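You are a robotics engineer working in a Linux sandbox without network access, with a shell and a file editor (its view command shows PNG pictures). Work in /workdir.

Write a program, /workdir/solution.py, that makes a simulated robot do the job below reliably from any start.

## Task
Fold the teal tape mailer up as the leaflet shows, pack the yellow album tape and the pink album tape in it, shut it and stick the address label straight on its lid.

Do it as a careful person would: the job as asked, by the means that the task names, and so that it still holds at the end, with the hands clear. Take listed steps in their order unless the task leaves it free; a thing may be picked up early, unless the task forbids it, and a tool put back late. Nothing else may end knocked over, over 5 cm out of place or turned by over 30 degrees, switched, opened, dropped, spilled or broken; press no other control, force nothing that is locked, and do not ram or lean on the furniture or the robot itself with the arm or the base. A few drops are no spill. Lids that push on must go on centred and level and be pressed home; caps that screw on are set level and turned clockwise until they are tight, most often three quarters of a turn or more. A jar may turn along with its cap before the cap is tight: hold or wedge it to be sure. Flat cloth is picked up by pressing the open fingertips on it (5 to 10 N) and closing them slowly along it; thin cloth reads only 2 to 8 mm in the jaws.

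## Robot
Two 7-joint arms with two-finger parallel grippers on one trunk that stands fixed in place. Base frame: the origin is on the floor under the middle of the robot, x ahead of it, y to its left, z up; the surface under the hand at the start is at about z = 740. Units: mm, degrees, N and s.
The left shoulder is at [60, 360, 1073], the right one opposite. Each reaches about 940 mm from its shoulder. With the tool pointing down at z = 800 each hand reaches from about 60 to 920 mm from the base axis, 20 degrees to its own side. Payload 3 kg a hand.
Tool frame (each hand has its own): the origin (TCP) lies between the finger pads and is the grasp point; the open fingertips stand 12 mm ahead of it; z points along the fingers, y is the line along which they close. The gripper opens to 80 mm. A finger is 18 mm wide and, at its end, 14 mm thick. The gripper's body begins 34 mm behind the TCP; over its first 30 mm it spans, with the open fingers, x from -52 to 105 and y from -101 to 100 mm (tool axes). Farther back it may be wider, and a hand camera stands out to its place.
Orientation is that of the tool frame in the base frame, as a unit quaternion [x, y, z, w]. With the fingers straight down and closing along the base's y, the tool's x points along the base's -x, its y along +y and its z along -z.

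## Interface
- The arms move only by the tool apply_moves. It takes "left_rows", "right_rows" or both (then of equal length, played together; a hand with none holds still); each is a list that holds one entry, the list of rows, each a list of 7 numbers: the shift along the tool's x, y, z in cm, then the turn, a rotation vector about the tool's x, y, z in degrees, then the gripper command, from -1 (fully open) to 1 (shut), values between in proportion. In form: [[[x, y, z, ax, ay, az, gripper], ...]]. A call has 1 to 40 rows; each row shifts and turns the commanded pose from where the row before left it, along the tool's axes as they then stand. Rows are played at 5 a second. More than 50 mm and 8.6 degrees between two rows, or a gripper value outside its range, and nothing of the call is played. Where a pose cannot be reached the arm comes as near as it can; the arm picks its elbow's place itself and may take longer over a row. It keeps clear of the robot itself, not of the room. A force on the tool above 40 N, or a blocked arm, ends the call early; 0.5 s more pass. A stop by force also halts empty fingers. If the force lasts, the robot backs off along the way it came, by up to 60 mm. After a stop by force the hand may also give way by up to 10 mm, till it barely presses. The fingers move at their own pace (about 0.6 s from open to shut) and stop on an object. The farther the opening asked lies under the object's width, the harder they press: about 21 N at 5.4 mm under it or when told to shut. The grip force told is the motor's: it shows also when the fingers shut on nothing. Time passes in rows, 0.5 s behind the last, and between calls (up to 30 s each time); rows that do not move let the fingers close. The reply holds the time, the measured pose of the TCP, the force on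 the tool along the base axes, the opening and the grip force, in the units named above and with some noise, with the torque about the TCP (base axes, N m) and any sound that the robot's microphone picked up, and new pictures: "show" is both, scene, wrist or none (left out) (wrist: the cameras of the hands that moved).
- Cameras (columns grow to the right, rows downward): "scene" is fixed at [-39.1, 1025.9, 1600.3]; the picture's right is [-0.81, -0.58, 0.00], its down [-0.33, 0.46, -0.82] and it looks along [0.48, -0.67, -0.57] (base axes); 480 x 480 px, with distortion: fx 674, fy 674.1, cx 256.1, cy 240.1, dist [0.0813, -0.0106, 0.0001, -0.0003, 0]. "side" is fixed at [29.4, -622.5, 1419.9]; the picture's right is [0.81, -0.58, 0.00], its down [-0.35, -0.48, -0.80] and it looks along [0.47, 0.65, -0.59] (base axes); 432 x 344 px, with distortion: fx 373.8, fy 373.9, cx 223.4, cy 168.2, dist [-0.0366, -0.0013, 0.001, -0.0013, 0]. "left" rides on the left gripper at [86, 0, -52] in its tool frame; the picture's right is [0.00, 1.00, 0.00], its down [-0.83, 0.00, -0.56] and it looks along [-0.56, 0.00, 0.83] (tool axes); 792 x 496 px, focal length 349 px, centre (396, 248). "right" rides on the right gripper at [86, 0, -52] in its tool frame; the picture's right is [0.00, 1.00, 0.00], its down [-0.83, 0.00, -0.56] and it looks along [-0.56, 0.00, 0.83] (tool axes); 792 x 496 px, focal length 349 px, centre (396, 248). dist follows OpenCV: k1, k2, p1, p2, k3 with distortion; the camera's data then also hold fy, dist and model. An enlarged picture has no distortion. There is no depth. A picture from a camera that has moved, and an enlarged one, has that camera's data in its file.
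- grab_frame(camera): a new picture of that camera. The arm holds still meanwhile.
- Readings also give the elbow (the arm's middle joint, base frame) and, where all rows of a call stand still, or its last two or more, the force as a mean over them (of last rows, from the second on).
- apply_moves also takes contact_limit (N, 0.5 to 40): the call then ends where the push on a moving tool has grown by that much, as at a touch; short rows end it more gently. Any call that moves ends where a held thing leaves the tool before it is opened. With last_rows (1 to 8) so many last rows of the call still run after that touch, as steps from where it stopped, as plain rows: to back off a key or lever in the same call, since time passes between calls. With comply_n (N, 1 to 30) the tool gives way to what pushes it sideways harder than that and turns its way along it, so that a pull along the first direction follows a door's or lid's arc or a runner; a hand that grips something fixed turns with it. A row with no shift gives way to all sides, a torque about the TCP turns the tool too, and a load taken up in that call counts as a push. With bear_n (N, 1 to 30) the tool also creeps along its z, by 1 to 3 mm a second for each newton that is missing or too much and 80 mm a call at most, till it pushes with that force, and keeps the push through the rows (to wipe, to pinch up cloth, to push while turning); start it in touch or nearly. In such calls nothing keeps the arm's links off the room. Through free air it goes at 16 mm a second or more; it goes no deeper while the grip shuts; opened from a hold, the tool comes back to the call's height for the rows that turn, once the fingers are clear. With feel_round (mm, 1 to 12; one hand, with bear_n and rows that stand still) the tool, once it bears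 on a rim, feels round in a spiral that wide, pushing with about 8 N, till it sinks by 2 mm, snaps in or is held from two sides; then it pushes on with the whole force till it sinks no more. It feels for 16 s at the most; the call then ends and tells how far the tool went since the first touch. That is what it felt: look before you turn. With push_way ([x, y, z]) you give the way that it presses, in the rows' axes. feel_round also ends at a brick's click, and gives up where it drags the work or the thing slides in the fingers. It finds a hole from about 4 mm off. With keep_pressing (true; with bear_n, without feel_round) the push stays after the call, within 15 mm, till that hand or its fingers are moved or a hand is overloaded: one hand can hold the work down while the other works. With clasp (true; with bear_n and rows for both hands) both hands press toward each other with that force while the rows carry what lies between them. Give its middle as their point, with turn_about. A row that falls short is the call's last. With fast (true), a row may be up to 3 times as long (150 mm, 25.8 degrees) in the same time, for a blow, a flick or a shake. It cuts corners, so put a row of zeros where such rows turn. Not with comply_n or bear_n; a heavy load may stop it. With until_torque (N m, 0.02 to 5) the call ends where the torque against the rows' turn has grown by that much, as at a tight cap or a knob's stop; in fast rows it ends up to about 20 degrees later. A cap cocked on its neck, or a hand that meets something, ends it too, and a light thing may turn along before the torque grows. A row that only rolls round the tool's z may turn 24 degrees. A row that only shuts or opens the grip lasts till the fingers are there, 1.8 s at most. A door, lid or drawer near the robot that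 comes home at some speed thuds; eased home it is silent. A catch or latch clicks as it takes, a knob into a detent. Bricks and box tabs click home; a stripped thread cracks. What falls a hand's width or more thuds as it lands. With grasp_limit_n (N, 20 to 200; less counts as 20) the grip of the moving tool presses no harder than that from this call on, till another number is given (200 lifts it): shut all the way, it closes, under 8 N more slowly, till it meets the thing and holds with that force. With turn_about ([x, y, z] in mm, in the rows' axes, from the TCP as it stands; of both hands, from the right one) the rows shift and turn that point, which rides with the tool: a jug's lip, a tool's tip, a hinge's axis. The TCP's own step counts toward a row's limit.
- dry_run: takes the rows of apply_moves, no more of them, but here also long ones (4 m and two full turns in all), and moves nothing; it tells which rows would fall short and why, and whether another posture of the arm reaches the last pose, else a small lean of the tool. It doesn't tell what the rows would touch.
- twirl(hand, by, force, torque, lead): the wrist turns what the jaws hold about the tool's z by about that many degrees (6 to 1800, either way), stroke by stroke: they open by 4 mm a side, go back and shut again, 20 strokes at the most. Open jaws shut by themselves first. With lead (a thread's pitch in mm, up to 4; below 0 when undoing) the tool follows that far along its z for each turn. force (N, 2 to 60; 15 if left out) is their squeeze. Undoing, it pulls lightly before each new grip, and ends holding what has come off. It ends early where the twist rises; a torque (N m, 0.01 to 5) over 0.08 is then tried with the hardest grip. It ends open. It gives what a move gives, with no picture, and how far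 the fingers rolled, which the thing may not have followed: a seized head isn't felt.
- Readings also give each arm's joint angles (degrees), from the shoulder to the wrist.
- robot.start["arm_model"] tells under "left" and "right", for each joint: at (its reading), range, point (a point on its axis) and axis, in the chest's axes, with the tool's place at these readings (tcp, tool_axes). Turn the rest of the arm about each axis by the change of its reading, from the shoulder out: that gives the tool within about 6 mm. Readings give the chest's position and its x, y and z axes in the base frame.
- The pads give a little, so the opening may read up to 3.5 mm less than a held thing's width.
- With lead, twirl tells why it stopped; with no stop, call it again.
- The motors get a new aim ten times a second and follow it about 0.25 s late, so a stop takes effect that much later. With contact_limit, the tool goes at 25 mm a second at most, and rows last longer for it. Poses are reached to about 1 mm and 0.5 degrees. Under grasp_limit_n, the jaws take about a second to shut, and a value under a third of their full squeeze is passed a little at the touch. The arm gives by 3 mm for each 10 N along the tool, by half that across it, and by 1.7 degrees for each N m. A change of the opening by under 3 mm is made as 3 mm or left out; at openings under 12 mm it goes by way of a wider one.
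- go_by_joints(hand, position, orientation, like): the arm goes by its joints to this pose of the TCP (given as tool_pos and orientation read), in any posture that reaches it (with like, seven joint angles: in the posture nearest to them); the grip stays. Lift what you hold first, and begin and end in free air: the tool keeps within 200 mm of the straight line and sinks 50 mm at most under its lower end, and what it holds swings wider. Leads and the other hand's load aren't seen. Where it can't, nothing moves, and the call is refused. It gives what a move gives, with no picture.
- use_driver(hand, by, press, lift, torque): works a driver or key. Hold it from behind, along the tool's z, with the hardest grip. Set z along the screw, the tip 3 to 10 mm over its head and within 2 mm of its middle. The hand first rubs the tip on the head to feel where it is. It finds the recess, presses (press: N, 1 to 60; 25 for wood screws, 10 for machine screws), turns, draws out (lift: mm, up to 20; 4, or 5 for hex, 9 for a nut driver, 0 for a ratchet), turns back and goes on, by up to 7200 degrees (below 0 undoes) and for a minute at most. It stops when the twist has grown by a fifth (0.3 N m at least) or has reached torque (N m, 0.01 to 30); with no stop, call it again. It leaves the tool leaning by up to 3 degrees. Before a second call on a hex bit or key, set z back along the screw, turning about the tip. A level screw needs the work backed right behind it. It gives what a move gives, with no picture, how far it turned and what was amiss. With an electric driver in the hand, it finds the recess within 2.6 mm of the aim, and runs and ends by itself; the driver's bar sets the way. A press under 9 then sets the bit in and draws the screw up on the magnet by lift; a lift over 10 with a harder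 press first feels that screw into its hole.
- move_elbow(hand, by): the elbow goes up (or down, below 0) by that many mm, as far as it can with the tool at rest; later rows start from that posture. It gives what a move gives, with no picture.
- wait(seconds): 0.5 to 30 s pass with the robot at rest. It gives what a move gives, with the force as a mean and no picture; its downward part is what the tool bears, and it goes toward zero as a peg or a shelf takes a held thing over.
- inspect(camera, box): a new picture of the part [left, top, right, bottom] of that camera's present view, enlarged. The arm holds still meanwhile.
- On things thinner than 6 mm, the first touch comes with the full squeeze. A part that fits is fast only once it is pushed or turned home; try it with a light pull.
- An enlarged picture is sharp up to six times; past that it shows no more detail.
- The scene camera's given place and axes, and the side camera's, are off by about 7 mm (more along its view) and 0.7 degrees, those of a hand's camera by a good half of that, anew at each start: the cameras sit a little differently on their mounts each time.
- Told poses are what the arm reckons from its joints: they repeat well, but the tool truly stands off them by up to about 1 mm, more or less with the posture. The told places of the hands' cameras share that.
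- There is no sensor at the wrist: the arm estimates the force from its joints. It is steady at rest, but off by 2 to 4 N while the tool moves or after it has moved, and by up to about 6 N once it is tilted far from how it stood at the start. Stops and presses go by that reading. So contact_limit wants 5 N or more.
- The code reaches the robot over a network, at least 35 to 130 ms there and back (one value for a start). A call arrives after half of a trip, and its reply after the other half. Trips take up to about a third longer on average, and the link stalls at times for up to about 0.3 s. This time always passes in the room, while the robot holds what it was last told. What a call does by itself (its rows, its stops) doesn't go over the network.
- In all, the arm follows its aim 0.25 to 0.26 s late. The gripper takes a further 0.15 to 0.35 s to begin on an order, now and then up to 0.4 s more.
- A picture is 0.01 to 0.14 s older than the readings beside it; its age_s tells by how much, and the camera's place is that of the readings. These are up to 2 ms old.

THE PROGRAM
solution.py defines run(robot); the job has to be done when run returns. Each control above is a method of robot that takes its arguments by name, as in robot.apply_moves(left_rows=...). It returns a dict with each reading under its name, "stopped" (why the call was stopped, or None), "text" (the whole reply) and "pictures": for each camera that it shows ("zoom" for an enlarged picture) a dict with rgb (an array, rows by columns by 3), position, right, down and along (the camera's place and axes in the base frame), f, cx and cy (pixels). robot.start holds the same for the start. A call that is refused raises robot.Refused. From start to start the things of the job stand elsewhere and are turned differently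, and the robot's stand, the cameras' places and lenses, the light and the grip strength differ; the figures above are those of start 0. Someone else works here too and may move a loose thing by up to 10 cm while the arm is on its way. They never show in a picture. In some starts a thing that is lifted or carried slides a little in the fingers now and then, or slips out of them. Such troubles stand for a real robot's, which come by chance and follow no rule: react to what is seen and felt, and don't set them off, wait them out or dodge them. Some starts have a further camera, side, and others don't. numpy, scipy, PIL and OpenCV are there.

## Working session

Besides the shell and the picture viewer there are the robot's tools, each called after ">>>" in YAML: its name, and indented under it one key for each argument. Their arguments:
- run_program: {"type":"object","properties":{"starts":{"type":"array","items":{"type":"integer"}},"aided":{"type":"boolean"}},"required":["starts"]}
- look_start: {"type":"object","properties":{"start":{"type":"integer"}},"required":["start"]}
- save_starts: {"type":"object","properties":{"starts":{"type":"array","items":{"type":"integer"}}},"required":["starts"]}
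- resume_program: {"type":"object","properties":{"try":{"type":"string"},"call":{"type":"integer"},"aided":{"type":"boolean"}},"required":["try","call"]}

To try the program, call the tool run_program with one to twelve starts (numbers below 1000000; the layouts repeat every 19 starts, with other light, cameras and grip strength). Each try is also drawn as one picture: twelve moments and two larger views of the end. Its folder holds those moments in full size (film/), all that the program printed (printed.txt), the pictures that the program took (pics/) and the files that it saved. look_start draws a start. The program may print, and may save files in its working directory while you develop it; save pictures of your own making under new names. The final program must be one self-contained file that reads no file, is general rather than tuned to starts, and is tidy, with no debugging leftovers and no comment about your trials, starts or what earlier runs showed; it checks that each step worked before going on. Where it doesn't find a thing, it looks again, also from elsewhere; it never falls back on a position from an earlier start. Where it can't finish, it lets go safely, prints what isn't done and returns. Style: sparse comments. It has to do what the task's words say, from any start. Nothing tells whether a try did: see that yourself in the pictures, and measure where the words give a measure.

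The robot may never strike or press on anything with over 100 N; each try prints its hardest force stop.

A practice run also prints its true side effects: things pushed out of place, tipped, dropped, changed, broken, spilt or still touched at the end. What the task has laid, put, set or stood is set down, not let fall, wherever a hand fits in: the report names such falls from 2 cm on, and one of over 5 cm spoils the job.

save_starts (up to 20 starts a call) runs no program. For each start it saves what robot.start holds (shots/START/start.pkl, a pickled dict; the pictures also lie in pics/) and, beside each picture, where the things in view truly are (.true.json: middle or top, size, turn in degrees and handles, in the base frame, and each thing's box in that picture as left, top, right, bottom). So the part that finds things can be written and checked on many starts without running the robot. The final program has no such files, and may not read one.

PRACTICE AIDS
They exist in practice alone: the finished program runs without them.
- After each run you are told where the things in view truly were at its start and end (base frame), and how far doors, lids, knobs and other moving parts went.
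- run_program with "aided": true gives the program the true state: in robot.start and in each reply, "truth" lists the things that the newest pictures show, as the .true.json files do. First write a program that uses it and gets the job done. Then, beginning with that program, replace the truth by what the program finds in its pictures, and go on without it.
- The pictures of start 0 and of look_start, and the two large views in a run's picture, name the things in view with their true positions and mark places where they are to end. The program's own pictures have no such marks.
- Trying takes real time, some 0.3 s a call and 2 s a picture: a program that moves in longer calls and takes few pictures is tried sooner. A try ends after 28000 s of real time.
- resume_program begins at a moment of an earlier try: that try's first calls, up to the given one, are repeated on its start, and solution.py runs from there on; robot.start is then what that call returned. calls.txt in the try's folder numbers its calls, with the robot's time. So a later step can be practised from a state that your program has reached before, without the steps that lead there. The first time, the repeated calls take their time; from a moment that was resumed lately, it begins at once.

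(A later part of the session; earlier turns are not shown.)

```bash
cd /workdir; ls; wc -l *.py
```

```text
an22.pkl
an22.py
an22b.py
an22c.py
card.py
dev.py
e1.py
exp.py
exp_page.py
exp_s1.py
fast.py
geo.py
kin.py
lay.py
lib0.py
main.py
mk.py
mock.py
mont.py
pics
runs
s1.py
s2.py
s3.py
s4.py
shots
solution.py
start0
t1.py
t2.py
t3.py
t4.py
t5.py
t6.py
t7.py
util.py
v
   23 an22.py
    5 an22b.py
   10 an22c.py
   34 card.py
   61 dev.py
   10 e1.py
  253 exp.py
   40 exp_page.py
   23 exp_s1.py
   22 fast.py
   38 geo.py
   42 kin.py
   32 lay.py
   91 lib0.py
  131 main.py
    7 mk.py
   70 mock.py
   15 mont.py
   54 s1.py
   84 s2.py
   71 s3.py
   34 s4.py
  446 solution.py
   16 t1.py
    5 t2.py
   15 t3.py
   12 t4.py
   18 t5.py
   17 t6.py
   28 t7.py
   16 util.py
 1723 total
```

```bash
cd /workdir; cat main.py dev.py mk.py
```

```text
import numpy as np
import cv2
from scipy.spatial.transform import Rotation

X, Y, Z = np.eye(3)
DOWN = np.diag([-1.0, 1.0, -1.0])
SIDE = {'left': 1, 'right': -1}
OTHER = {'left': 'right', 'right': 'left'}


def vec(*v):
    return np.array(v, float)


def rot(axis, deg):
    return Rotation.from_rotvec(np.asarray(axis, float) * np.radians(deg)).as_matrix()


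def sin(deg):
    return np.sin(np.radians(deg))


def cos(deg):
    return np.cos(np.radians(deg))


class Failed(Exception):
    pass


class Frame:
    """A frame on the table: u points away from the robot, v to the left (to the right if side is -1)."""

    def __init__(self, origin, yaw, side=1):
        self.origin, self.yaw, self.side = np.array(origin, float), yaw, side
        self.axes = rot(Z, yaw) * [1, side, 1]

    def of(self, hand):
        return Frame(self.origin, self.yaw, SIDE[hand])

    def at(self, u, v, z):
        return self.origin + self.axes @ vec(u, v, z)

    def dir(self, u, v, z):
        return self.axes @ vec(u, v, z)

    def local(self, p):
        return (np.asarray(p, float) - self.origin) @ self.axes

    def tool(self, camera, back=0.0, out=0.0):
        """Fingers down with the camera turned from the front towards +v, leaning towards +u and +v."""
        lean = rot(Y, back) @ rot(X, -self.side * out)
        return rot(Z, self.yaw) @ lean @ rot(Z, -self.side * camera) @ DOWN


def to(p=None, M=None, w=None, speed=220, rest=0):
    return p, M, w, speed, rest


def tip(p, M, w=None, speed=220, rest=0):
    """Waypoint that puts the point midway between the fingertips at p."""
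    return to(p - 12 * M[:, 2], M, w, speed, rest)


def across(M, way):
    """The closing direction of the jaws, signed to agree with way."""
    return M[:, 1] * np.sign(M[:, 1] @ way)


class Arms:
    def __init__(self, robot):
        self.robot, self.last = robot, robot.start
        self.aim = {h: self.pose(h) for h in SIDE}
        self.gap = {h: float(np.clip(robot.start[h + '_width'], 0, 80)) for h in SIDE}

    def pose(self, hand):
        return (np.array(self.last[hand + '_tool_pos'], float),
                Rotation.from_quat(self.last[hand + '_orientation']).as_matrix())

    def width(self, hand):
        return self.last[hand + '_width']

    def force(self, hand):
        return np.array(self.last.get(hand + '_mean force', self.last[hand + '_force']), float)

    def rows(self, hand, way):
        (p, M), gap, rows = self.aim[hand], self.gap[hand], []
        for q, N, w, speed, rest in way:
            q, N, gap = p if q is None else q, M if N is None else N, gap if w is None else w
            turn = Rotation.from_matrix(M.T @ N).as_rotvec(degrees=True)
            n = max(1, int(np.ceil(max(np.linalg.norm(q - p) * 5 / speed, np.linalg.norm(turn) / 8.4) - 1e-6)))
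            for _ in range(n):
                rows.append([*(M.T @ (q - p) / n / 10), *(turn / n), 1 - gap / 40])
                M = M @ rot(turn, 1 / n)
            rows += [[0] * 6 + [1 - gap / 40]] * rest
            p = q
        self.aim[hand], self.gap[hand] = (p, M), gap
        return [[float(v) for v in row] for row in rows]

    def go(self, ways, **options):
        """Plays waypoints for one or both hands. Returns False if a touch ended the move early."""
        rows = {h: self.rows(h, way) for h, way in ways.items()}
        n = max(map(len, rows.values()))
        for r in rows.values():
            r += [[0.0] * 6 + r[-1][6:]] * (n - len(r))
        for i in range(0, n, 40):
            self.last = self.robot.apply_moves(**{h + '_rows': [r[i:i + 40]] for h, r in rows.items()}, **options)
            short = 'out of reach' in self.last['text']
            if self.last['stopped'] or short:
                for h in SIDE if self.last['stopped'] else rows:
                    self.aim[h] = self.pose(h)
                if short or 'contact_limit' not in options:
                    raise Failed(self.last['stopped'] or next(t for t in self.last['text'].split('\n') if 'out of reach' in t))
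                return False
        return True

    def wait(self, seconds):
        self.last = self.robot.wait(seconds=seconds)


def press(f, u, v, M, w, z, depth):
    """Waypoints that set the fingertips gently on a surface at height z and press depth mm into it."""
    return [tip(f.at(u, v, z + 9), M, w, rest=1), tip(f.at(u, v, z - 2), M, speed=14),
            tip(f.at(u, v, z - depth), M, speed=25)]


class Job:
    def __init__(self, robot):
        self.robot, self.arms = robot, Arms(robot)
        self.go = self.arms.go
        self.box = None

# ---- dev shim
import pickle, base64
class Counted:
    def __init__(s, r, n=0): s.r=r; s.n=n; s.start=r.start; s.Refused=r.Refused; s.truth=r.start.get('truth',[])
    def __getattr__(s, k):
        f=getattr(s.r,k)
        def g(**kw):
            o=f(**kw); s.n+=1
            if isinstance(o,dict) and o.get('truth'): s.truth=o['truth']
            return o
        return g
ABBR={'front wall':'fw','back wall':'bw','lid':'lid','tuck flap':'tuck'}
def _tr(self):
    o=[]
    for t in self.robot.truth:
        n=t['name'].replace('teal tape mailer','').strip()
        if 'now' in t:
            if abs(t['now'])>=1.5 and not (getattr(self,'quiet','') and n.startswith(self.quiet) and abs(t['now']-90)<2): o.append(f"{ABBR.get(n) or ''.join(w[0] for w in n.split())}={t['now']:.0f}")
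        elif n=='' and self.box is not None:
            c=self.box.local(t['centre']); o.insert(0,f"box({c[0]:.0f},{c[1]:.0f},{c[2]:.0f}) y{t['yaw']+90-self.box.yaw:.0f} t{t['tilt']}")
    return ' '.join(o[:1]+sorted(o[1:]))
def _tell(self,tag,*hands):
    a=self.arms; r=a.last; f=self.box or Frame((0,0,740),0); o=[]
    for h in hands:
        p,M=a.pose(h); q=f.local(p+M@vec(0,0,12)); F=f.axes.T@a.force(h)
        o.append(f"{h[0].upper()}({q[0]:.1f},{q[1]:.1f},{q[2]:.1f}) F({F[0]:.0f},{F[1]:.0f},{F[2]:.0f}) w{a.width(h)}")
    snd=[l for l in r['text'].split('\n') if any(k in l for k in('sound','click','thud'))]
    print(f"{tag} #{self.robot.n} t{r['clock']:.0f}",*o,_tr(self),*snd)
def _true(self,name):
    return next((t for t in self.robot.truth if t['name']==name),None)
def _truebox(self):
    t=_true(self,'teal tape mailer'); self.box=Frame((*t['centre'][:2],740),t['yaw']+90)
def _mark(self,name):
    st={k:v for k,v in self.__dict__.items() if k not in('robot','arms','go')}
    enc=lambda v:('F',v.origin,v.yaw,v.side) if isinstance(v,Frame) else v
    pickle.dump(dict(n=self.robot.n,aim=self.arms.aim,gap=self.arms.gap,st={k:enc(v) for k,v in st.items()}),open(f'ck_{name}.pkl','wb'))
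    print(f'[ck {name} #{self.robot.n}]')
def _snap(self,*cams):
    for c in cams: self.robot.grab_frame(camera=c)
def _zoom(self,cam,centre=None,size=300):
    c=self.robot.start['pictures'].get(cam) or self.cams[cam]; P=self.box.at(*(centre or (0,0,50)))
    d=P-np.array(c['position']); z=d@np.array(c['along']); x=c['cx']+c['f']*(d@np.array(c['right']))/z; y=c['cy']+c['f']*(d@np.array(c['down']))/z
    r=size/2*c['f']/z; W,H=c['size'] if 'size' in c else c['rgb'].shape[1::-1]
    self.robot.inspect(camera=cam,box=[int(max(0,x-r)),int(max(0,y-r)),int(min(W,x+r)),int(min(H,y+r))])
Job.tell=_tell; Job.true=_true; Job.truebox=_truebox; Job.mark=_mark; Job.snap=_snap; Job.zoom=_zoom
def begin(robot):
    ck=pickle.loads(base64.b64decode(CK)) if CK else None
    robot.start.setdefault('pictures',{})
    j=Job(Counted(robot,ck['n'] if ck else 0))
    if ck:
        j.arms.aim,j.arms.gap=ck['aim'],ck['gap']
        for k,v in ck['st'].items(): setattr(j,k,Frame(*v[1:]) if isinstance(v,tuple) and len(v)==4 and isinstance(v[0],str) and v[0]=='F' else v)
    else:
        j.cams={k:{**{q:c[q] for q in('position','right','down','along','f','cx','cy')},'size':c['rgb'].shape[1::-1]} for k,c in robot.start['pictures'].items() if k in('scene','side')}
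    return j
def run(robot):
    j=begin(robot)
    try: experiment(j)
    except Failed as e:
        print('FAILED',e); j.tell('fail','left','right')
import sys,base64,glob,pickle
ck=''
if len(sys.argv)>2:
    d=glob.glob(f'runs/{int(sys.argv[1]):03d}_*')[0]; raw=open(f'{d}/ck_{sys.argv[2]}.pkl','rb').read(); ck=base64.b64encode(raw).decode()
    print('resume',d[5:],pickle.loads(raw)['n'])
open('solution.py','w').write(open('main.py').read()+open('dev.py').read()+f'CK={ck!r}\n'+open('exp.py').read())
compile(open('solution.py').read(),'s','exec')
```

```bash
cd /workdir; cat s1.py s2.py s3.py s4.py e1.py
```

```text
def raise_front(j,A):
    B=OTHER[A]; a,b=j.box.of(A),j.box.of(B)
    MA,MB=a.tool(0,back=30),b.tool(90)
    j.go({A:[tip(a.at(100,22,40),MA,80)]+press(a,100,22,MA,80,7.3,8),B:[tip(b.at(-140,25,120),b.tool(60),0),tip(b.at(-140,25,30),MB)]})
    j.tell('hold',A)
    j.go({B:press(b,-138,25,MB,0,0,1)+[tip(b.at(-128,25,-0.5),MB,speed=12)]}); j.tell('push',B)
    def edge(t,r,v): return b.at(56.5-r*cos(t),v,r*sin(t))
    for t,s,l in ((3,12,0),(10,40,0),(20,60,-6),(30,60,-12)):
        M=b.tool(90,l)
        j.go({B:[tip(edge(t,170.5-t/20,25)-14*across(M,b.dir(1,0,0)),M,speed=s)]}); j.tell(f'a{t}',B)
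    j.arms.wait(2)
    def pad(p,lean,w,d=0,**k):
        M=b.tool(90,lean); return tip(p+across(M,b.dir(1,0,0))*w/2+d*M[:,2],M,w,**k)
    j.go({B:[tip(b.at(-140,25,60),b.tool(90,-12),speed=100),pad(b.at(-132,60,45),-15,44),pad(b.at(-130,60,7),-15,44,speed=80)]}); j.tell('hop',B)
    j.mark('hop')
    j.go({B:[pad(b.at(-114,60,7),-15,44,speed=30)]}); j.tell('under',B)
    for t,l in ((12,-18),(22,-24),(32,-30),(40,-35)):
        j.go({B:[pad(edge(t,172,60),l,44,10,speed=60)]}); j.tell(f's{t}',B)
    j.go({B:[pad(edge(40,172,60),-35,40,24,speed=40),pad(edge(40,172,60),-35,20,24),pad(edge(40,171,60),-35,0,24,speed=15,rest=3)]}); j.tell('pinch',A,B)
    j.zoom('side',size=450)
    j.mark('pinch')



def wall(b,t,lean,w=None,up=38,low=0,v=60,out=0,**k):
    M=b.tool(90,lean,out); r=113-low; return tip(b.at(56.5-r*cos(t),v,1.4+r*sin(t))+up*b.dir(sin(lean),0,cos(lean)),M,w,**k)
def grip(w): return to(w=w)
def stand_front(j,A):
    B=OTHER[A]; a,b=j.box.of(A),j.box.of(B)
    j.go({B:[wall(b,t,l,up=40,speed=80) for t,l in ((22,-25),(12,-12),(6,0))]}); j.tell('W',A,B)
    j.go({B:[wall(b,0,0,up=25,speed=12)]},contact_limit=6); j.tell('touch',A,B)
    p,M=j.arms.pose(B); j.up=b.local(p)[2]-12-1.4+1 if 'MOCK' not in globals() else 38; print(j.up)
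    MA=a.tool(0,30)
    j.go({A:[tip(a.at(105,22,40),MA),tip(a.at(60,140,150),a.tool(30))],B:[wall(b,0,0,up=j.up+2)]}); j.tell('free',A,B)
def slide(j,B,goal):
    j.box=goal
    j.go({B:[wall(goal.of(B),0,0,up=j.up+2,speed=90),wall(goal.of(B),0,0,up=j.up)]}); j.tell('slid',B)
def page(j,A):
    B=OTHER[A]; a,b=j.box.of(A),j.box.of(B); MA=a.tool(20,15); up=j.up
    j.go({A:[tip(a.at(150,60,120),MA,50),tip(a.at(240,35,50),MA)]+press(a,240,35,MA,50,7.3,7)}); j.tell('lid',A,B)
    j.mark('lid')
    for t,l in ((10,0),(25,0),(40,0),(55,-5),(70,-10),(85,-18),(100,-22)):
        j.go({B:[wall(b,t,l,up=up,speed=90)]}); j.tell(f'T{t}',B)
    j.go({B:[wall(b,100,-22,up=up,low=5,speed=20)]}); j.tell('load',B)
    j.go({A:[tip(a.at(245,45,40),MA),tip(a.at(215,110,170),MA),tip(a.at(50,280,280),a.tool(45))]}); j.tell('off',B)
    for t,l in ((112,-5),(125,10),(138,22)):
        j.go({B:[wall(b,t-7,l-8,up=up,low=4,speed=90),wall(b,t,l,up=up,low=3,speed=90)]}); j.tell(f'T{t}',B)
    j.arms.wait(5); j.zoom('side',size=450)
    j.mark('over')
    for t,l,lo in ((120,0,0),(100,-20,0),(80,-30,0),(60,-30,0),(40,-22,0),(20,-10,0),(4,0,0)):
        j.go({B:[wall(b,t,l,up=up,low=lo,speed=120)]}); j.tell(f'T{t}',B)
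    j.go({B:[wall(b,0,0,up=up,speed=15)]}); j.tell('T0',B)
    j.zoom('side',size=450)
    j.mark('turned')
def poke(p,n,M,w=0,**k):
    """fingertips of the shut hand touching the plane through p from behind, n = way of the push"""
    reach=9*abs(M[:,0]@n)+(14+w/2)*abs(M[:,1]@n)
    return tip(p-n*reach,M,w,**k)
def ear(a,s,e,M,r=30,z=38,wall=90,**k):
    up=a.dir(-s*cos(wall),0,sin(wall)); inn=a.dir(s*sin(wall),0,cos(wall)); v=a.dir(0,1,0)
    d=v*cos(e)+inn*sin(e); n=inn*cos(e)-v*sin(e)
    return poke(a.at(-s*56.5,84,1.4)+up*z+d*r-1.4*n,n,M,**k)
def ears(j,A):
    B=OTHER[A]; a,b=j.box.of(A),j.box.of(B)
    M=a.tool(0,0,20)
    for h in SIDE:
        j.arms.last=j.robot.move_elbow(hand=h,by=-170); print(h,j.arms.last[h+'_joint angles'],j.arms.last.get(h+'_elbow'))
    j.go({B:[grip(12),wall(b,0,0,up=j.up+3,out=20),to(w=0,rest=3)]}); j.up+=3
    j.go({A:[tip(a.at(-85,130,130),M,0),tip(a.at(-80,115,40),M)]}); j.tell('fe',A,B)
    for e in (10,45,90,135):
        j.go({A:[ear(a,1,e,M,speed=70)]}); j.tell(f'fe{e}',A,B)
    j.arms.wait(2); j.zoom('scene',size=400)
    M1=a.tool(45,-30,15)
    j.go({A:[tip(a.at(-15,85,45),M),tip(a.at(0,130,70),M),tip(a.at(50,165,50),M1),tip(a.at(100,160,36),M1),tip(a.at(96,128,36),M1,speed=100)]}); j.tell('be',A,B)
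    j.zoom('scene',size=400)
    j.mark('be')
    for e,wl,M in ((5,72,a.tool(45,-22,18)),(40,80,a.tool(40,-15,20)),(90,85,a.tool(15,-12,20)),(135,80,a.tool(0,-10,20))):
        j.go({A:[ear(a,-1,e,M,wall=wl,speed=70)]}); j.tell(f'be{e}',A,B)
    j.arms.wait(2); j.zoom('scene',size=400)
    j.go({A:[tip(a.at(10,85,45),M),tip(a.at(0,130,70),M),tip(a.at(0,175,50),a.tool(0))],B:[wall(b,0,-25,up=j.up,out=20,speed=30)]}); j.tell('ears',A,B)
    j.zoom('scene',size=400)
    print([(j.arms.last[h+'_joint angles'],j.arms.last.get(h+'_elbow')) for h in SIDE])
    j.mark('ears')
LIKE=[-35,69,72,132,-85,63,40]
def joints(j,h,p,M):
    a=j.arms; a.last=j.robot.go_by_joints(hand=h,position=[float(x) for x in p],orientation=[float(x) for x in Rotation.from_matrix(M).as_quat()],like=LIKE)
    a.aim[h]=(p,M); print(h,a.last[h+'_joint angles'])
def finger(a,p,M,w,which,**k):
    """which=+1: pad of the outer finger at p; -1: pad of the inner finger at p"""
    return tip(p-which*w/2*across(M,a.dir(0,1,0)),M,w,**k)
def lift(j,A,dv=0):
    B=OTHER[A]; a,b=j.box.of(A),j.box.of(B); M=a.tool(0,0,4); w=70
    def edge(t,r): return a.at(0,88+dv+r*cos(t),r*sin(t))
    j.go({A:[finger(a,a.at(0,223,30),M,w,1),finger(a,a.at(0,223,9),M,w,1,rest=1),finger(a,a.at(0,223,-0.5),M,w,1,speed=14),finger(a,edge(0,125)-.5*Z,M,w,1,speed=14)],
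          B:[wall(b,0,-25,up=j.up-3,out=20,speed=30)]}); j.tell('push',A,B)
    for t,s,r in ((4,12,124.5),(12,30,124),(25,60,123),(40,60,122),(55,60,120)):
        j.go({A:[finger(a,edge(t,r),M,w,1,speed=s)]}); j.tell(f'l{t}',A,B)
    j.zoom('scene',size=400)
    j.mark('lifted')
def tilted(a,t,u,v,n): return a.at(56.5+(u-56.5)*cos(t)+n*sin(t),v,1.4+(56.5-u)*sin(t)+n*cos(t))
def lift(j,A,t=35):
    B=OTHER[A]; a,b=j.box.of(A),j.box.of(B)
    def peg(th,out,d=18,r=112,**k):
        M=a.tool(10,-25,out); P=tilted(a,t,-52,88+r*cos(th),r*sin(th)); n=tilted(a,t,0,-sin(th),cos(th))-tilted(a,t,0,0,0)
        n-=M[:,2]*(n@M[:,2]); n/=np.linalg.norm(n)
        return poke(P+d*M[:,2]-2*n,n,M,**k)
    M=a.tool(10,-25,0)
    j.go({A:[tip(a.at(-90,200,90),M,0)],B:[wall(b,tt,tt-25,up=j.up,out=20,speed=70) for tt in (t/2,t)]}); j.tell('tilt',A,B)
    j.go({A:[peg(-5,0,-15),peg(-4,0,speed=80)]}); j.tell('under',A,B)
    for th,o in ((10,0),(25,5),(45,15),(65,20),(80,20),(92,20),(102,20)):
        j.go({A:[peg(th,o,speed=70)]}); j.tell(f'l{th}',A,B)
    j.zoom('scene',size=450)
    j.go({A:[peg(70,20),peg(45,15),peg(40,15,-20)]}); j.tell('rel',A,B)
    j.go({A:[tip(a.at(-60,205,110),a.tool(0,0,10))],B:[wall(b,tt,tt-25,up=j.up-3*(tt==0),out=20,speed=70) for tt in (t/2,3,0)]}); j.tell('flat',A,B)
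    j.mark('lifted')
def roll(j,A):
    B=OTHER[A]; a,b=j.box.of(A),j.box.of(B)
    def inner(v,z,w,out,**k):
        M=a.tool(0,0,out); return tip(a.at(0,v,z)+(w/2+7)*across(M,a.dir(0,1,0)),M,w,**k)
    j.go({A:[inner(205,100,0,10),inner(195,68,0,10),inner(160,88,0,10,speed=100)]}); j.tell('r60',A,B)
    j.go({A:[inner(125,96,0,10,speed=80)]}); j.tell('r78',A,B)
    j.go({A:[inner(100,96,36,10,speed=60)]}); j.tell('r90',A,B)
    j.go({B:[wall(b,0,0,up=j.up-3,out=20,speed=40)]}); j.tell('up',A,B)
    j.mark('r90')
    for v,z,w,o in ((77,96,36,10),(63,85,36,10),(52,68,36,8),(47,47,39,4),(57,33,27,0)):
        j.go({A:[inner(v,z,w,o,speed=60)]}); j.tell(f'v{v}',A,B)
    j.zoom('scene',size=400)
    j.mark('down')
    M=a.tool(0)
    j.go({A:[tip(a.at(0,84.7,28),M,16,speed=30),to(w=0,rest=4)]}); j.tell('sq',A,B)
    j.zoom("scene",size=400)
    j.mark('rolled')
def upright(j,A):
    B=OTHER[A]; a=j.box.of(A); M=a.tool(0,-5,10)
    def on(t,dz,**k): return tip(a.at(56.5+50*cos(t)-43*sin(t)-6,95,1.4+50*sin(t)+43*cos(t)+dz),M,0,**k)
    j.go({A:[tip(a.at(-10,150,130),M),tip(a.at(30,100,100),M),on(63,8),on(63,-1,speed=40),on(75,-1,speed=40)]}); j.tell('b75',A,B)
    j.go({A:[on(90,0,speed=40)]}); j.tell('b90',A,B)
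    j.go({A:[on(90,30),tip(a.at(0,150,130),M)]}); j.tell('bfree',A,B)
def back_ear(j,h):
    a=j.box.of(h); M=a.tool(0,0,20); M1=a.tool(35,-20,30)
    j.go({h:[tip(a.at(20,130,110),M1,0),tip(a.at(55,145,62),M1),tip(a.at(98,147,52),M1),tip(a.at(102,129,38),M1,speed=100)]}); j.tell('be',h)
    for e,wl,N in ((5,72,a.tool(35,-18,28)),(40,80,a.tool(30,-15,22)),(90,85,a.tool(15,-12,20)),(138,80,a.tool(0,-10,20))):
        j.go({h:[ear(a,-1,e,N,wall=wl,speed=70)]}); j.tell(f'be{e}',h)
    j.arms.wait(3)
    j.go({h:[tip(a.at(10,85,45),M),tip(a.at(0,110,90),M)]}); j.tell('bef',h)
def front_ear(j,h,e1=140):
    a=j.box.of(h); M=a.tool(0,0,20)
    j.go({h:[tip(a.at(-85,130,110),M,0),tip(a.at(-80,119,40),M)]})
    for e in (10,45,90,e1):
        j.go({h:[ear(a,1,e,M,r=35 if e<100 else 30,speed=70)]}); j.tell(f'fe{e}',h)
    j.arms.wait(3)
    j.go({h:[tip(a.at(-15,85,45),M),tip(a.at(0,110,90),M)]}); j.tell('fef',h)
def hold(j,h,t=0,lean=0,w=None,dz=0,**k):
    return wall(j.box.of(h),t,lean,w,up=j.up+dz,v=j.v,out=j.out,**k)
def lift(j,A,t=35):
    B=OTHER[A]; a,b=j.box.of(A),j.box.of(B)
    def peg(th,out,d=18,r=112,**k):
        M=a.tool(10,-25,out); P=tilted(a,t,-52,88+r*cos(th),r*sin(th)); n=tilted(a,t,0,-sin(th),cos(th))-tilted(a,t,0,0,0)
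        n-=M[:,2]*(n@M[:,2]); n/=np.linalg.norm(n)
        return poke(P+d*M[:,2]-2*n,n,M,**k)
    M=a.tool(10,-25,0)
    j.go({A:[tip(a.at(-90,200,90),M,0)],B:[hold(j,B,0,-25,speed=70)]+[hold(j,B,tt,tt-25,speed=70) for tt in (t/2,t)]}); j.tell('tilt',A,B)
    j.go({A:[peg(-5,0,-15),peg(-4,0,speed=80)]})
    j.go({A:[peg(th,o,speed=70) for th,o in ((10,0),(25,5),(45,15),(65,20),(80,20),(92,20),(102,20))]}); j.tell('l',A,B)
    j.arms.wait(2)
    j.go({A:[peg(70,20),peg(45,15),peg(40,15,-20)]})
    j.go({A:[tip(a.at(-60,205,110),a.tool(0,0,10))],B:[hold(j,B,tt,tt-25,dz=-3*(tt==0),speed=70) for tt in (t/2,3,0)]}); j.tell('flat',A,B)
def outer(a,p,M,w,**k): return tip(p-(w/2+7)*across(M,a.dir(1,1,0)),M,w,**k)
def back_ear(j,h):
    a=j.box.of(h); M=a.tool(0,0,20); N=a.tool(50,-15,35)
    j.go({h:[outer(a,a.at(30,140,120),N,80),outer(a,a.at(55,145,62),N,80),outer(a,a.at(100,146,56),N,80),outer(a,a.at(100,130,32),N,80,speed=100)]}); j.tell('be',h)
    j.go({h:[outer(a,a.at(u,v,z),N,w,speed=70) for u,v,z,w in ((72,130,32,80),(52,127,32,80),(36,120,33,70),(26,110,34,60))]}); j.tell('be1',h)
    j.go({h:[outer(a,a.at(26,130,45),N,60),outer(a,a.at(22,145,85),N,60),tip(a.at(35,155,85),a.tool(0,-10,20),0),tip(a.at(44,150,42),a.tool(0,-10,20))]}); j.tell('beo',h)
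    for e,wl,N in ((45,80,a.tool(0,-12,20)),(90,82,a.tool(0,-12,20)),(140,78,a.tool(0,-10,20))):
        j.go({h:[ear(a,-1,e,N,wall=wl,speed=70)]}); j.tell(f'be{e}',h)
    j.arms.wait(3)
    j.go({h:[tip(a.at(10,85,45),M),tip(a.at(0,110,90),M)]}); j.tell('bef',h)
def upright(j,B):
    A=OTHER[B]; b=j.box.of(B); M=b.tool(90,0,20)
    j.go({B:[tip(b.at(60,170,190),M,0),tip(b.at(150,160,150),M),tip(b.at(150,108,122),M),tip(b.at(100,108,122),M,speed=100)],A:[hold(j,A,0,-5,speed=50)]}); j.tell('u100',A,B)
    for u in (70,55):
        j.go({B:[tip(b.at(u,108,122),M,speed=60)]}); j.tell(f'u{u}',A,B)
    for l in (0,3,5):
        j.go({A:[hold(j,A,0,l,speed=10)]}); j.tell(f'lean{l}',A,B)
    j.go({B:[tip(b.at(85,110,122),M,speed=60),tip(b.at(85,170,150),M),tip(b.at(0,200,150),b.tool(0,0,10))]}); j.tell('held',A,B)
def roll(j,A,u=0):
    B=OTHER[A]; a=j.box.of(A)
    def inner(v,z,w,out,**k):
        M=a.tool(0,0,out); return tip(a.at(u,v,z)+(w/2+7)*across(M,a.dir(0,1,0)),M,w,**k)
    j.go({A:[inner(205,100,0,10),inner(195,68,0,10),inner(160,88,0,10,speed=100),inner(125,96,0,10,speed=80),inner(100,96,36,10,speed=60)]}); j.tell('r90',A,B)
    for v,z,w,o in ((77,96,36,10),(63,85,36,10),(52,68,36,8),(47,47,39,4),(52,39,33,2),(57,33,27,0)):
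        j.go({A:[inner(v,z,w,o,speed=40)]}); j.tell(f'v{v}',A,B)
    j.mark('down')
    M=a.tool(0)
    j.go({A:[tip(a.at(u,84.7,28),M,16,speed=20)]}); j.tell('sq16',A,B)
    j.snap(A)
    j.go({A:[to(w=0,rest=4)]}); j.tell('sq',A,B)
    j.snap(A)
    j.mark('rolled')

def upright(j,B):
    A=OTHER[B]; b=j.box.of(B); M=b.tool(0)
    def at(t,r=203,**k): return tip(b.at(65.5+r*cos(t),30,1.4+r*sin(t)),M,0,**k)
    j.go({B:[tip(b.at(0,120,260),M,0),at(65,275),at(50,240),at(50)]+[at(t,speed=150) for t in (60,70,80,90)],A:[hold(j,A,0,-8,speed=50)]}); j.tell('u90',A,B)
    j.go({B:[at(t,speed=100) for t in (96,103)]}); j.tell('u103',A,B)
    for l in (0,4,7):
        j.go({A:[hold(j,A,0,l,speed=10)]}); j.tell(f'lean{l}',A)
    j.go({B:[at(85),at(80,260),tip(b.at(0,150,260),M),tip(b.at(0,200,150),b.tool(0,0,10))]}); j.tell('held',A,B)
    j.arms.wait(4); j.tell('held',A,B)
def anchor(j,h,up=23,v=69,out=22,lean=-3):
    a=j.box.of(h); j.up,j.v,j.out=up,v,out
    j.go({h:[tip(a.at(-56.5,v+30,110),a.tool(90,0,out),24),hold(j,h,dz=45),hold(j,h,lean=lean,speed=80),to(w=0,rest=3)]}); j.tell('pinch',h)
def leave(j,h):
    b=j.box.of(h)
    j.go({h:[grip(18),to(rest=1),to(j.arms.aim[h][0]-65*j.arms.aim[h][1][:,2]),tip(b.at(-70,130,120),b.tool(0,0,20),0)]}); j.tell('left',h)
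def lift(j,A,t=35,sag=25):
    B=OTHER[A]; a,b=j.box.of(A),j.box.of(B)
    def peg(th,out,d=18,r=112,**k):
        M=a.tool(10,-25,out); P=tilted(a,t,-52,88+r*cos(th),r*sin(th)); n=tilted(a,t,0,-sin(th),cos(th))-tilted(a,t,0,0,0)
        n-=M[:,2]*(n@M[:,2]); n/=np.linalg.norm(n)
        return poke(P+d*M[:,2]-2*n,n,M,**k)
    M=a.tool(10,-25,0)
    j.go({A:[tip(a.at(-90,200,90),M,0)],B:[hold(j,B,0,-sag,speed=70)]+[hold(j,B,tt,tt-sag,speed=70) for tt in (t/2,t)]}); j.tell('tilt',A,B)
    j.go({A:[peg(-5,0,-15),peg(-4,0,speed=80)]})
    for th,o in ((10,0),(25,5),(45,15),(65,20),(80,20),(92,20),(100,20)):
        j.go({A:[peg(th,o,speed=70)]}); j.tell(f'l{th}',A)
    j.arms.wait(2)
    j.go({A:[peg(70,20),peg(45,15),peg(40,15,-20)]})
    j.go({A:[tip(a.at(-60,205,110),a.tool(0,0,10))],B:[hold(j,B,tt,tt-sag,dz=-2*(tt==0),speed=70) for tt in (t/2,3,0)]}); j.tell('flat',A,B)
def roll(j,A,u=0):
    B=OTHER[A]; a=j.box.of(A); M=a.tool(0)
    def inner(v,z,w,out,**k):
        M=a.tool(0,0,out); return tip(a.at(u,v,z)+(w/2+7)*across(M,a.dir(0,1,0)),M,w,**k)
    j.go({A:[inner(205,100,0,10),inner(195,68,0,10),inner(160,88,0,10,speed=100),inner(125,108,0,5,speed=80),inner(97,114,30,0,speed=60),inner(71,110,54,0,speed=60)]}); j.tell('r90',A)
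    for v,z,w,o in ((51,92,54,0),(37,68,54,0),(33,47,52,0),(41,33,44,0),(52,26,33,0)):
        j.go({A:[inner(v,z,w,o,speed=50)]}); j.tell(f'v{v}',A)
    j.go({A:[tip(a.at(u,83,26),M,18,speed=20)]}); j.tell('sq18',A)
    j.go({A:[tip(a.at(u,85,29),M,0,speed=8,rest=2)]}); j.tell('sq',A)
    if j.arms.width(A)>12: return
    j.go({B:[hold(j,B,0,-1,dz=-1,speed=10)]})
    j.go({A:[grip(14),tip(a.at(u,85,21),M,speed=30),to(w=0,rest=3),tip(a.at(u,85,15),M,speed=10,rest=3)]}); j.tell('press',A)
    j.go({A:[grip(20),tip(a.at(u,85,10),M,speed=10,rest=4)]}); j.tell('home',A)
    j.go({A:[tip(a.at(u,85,90),M,speed=80)]}); j.tell('up',A)
def experiment(j):
    A,B='left','right'; a,b=j.box.of(A),j.box.of(B)
    j.quiet='right'; anchor(j,B,40,56,25); leave(j,A)
    front_ear(j,A,155)
    j.mark('p1')
    lift(j,A,sag=6)
    j.mark('p2')
    j.go({B:[hold(j,B,0,-1,dz=-2,speed=20)]})
    roll(j,A)
    j.mark('second')
```

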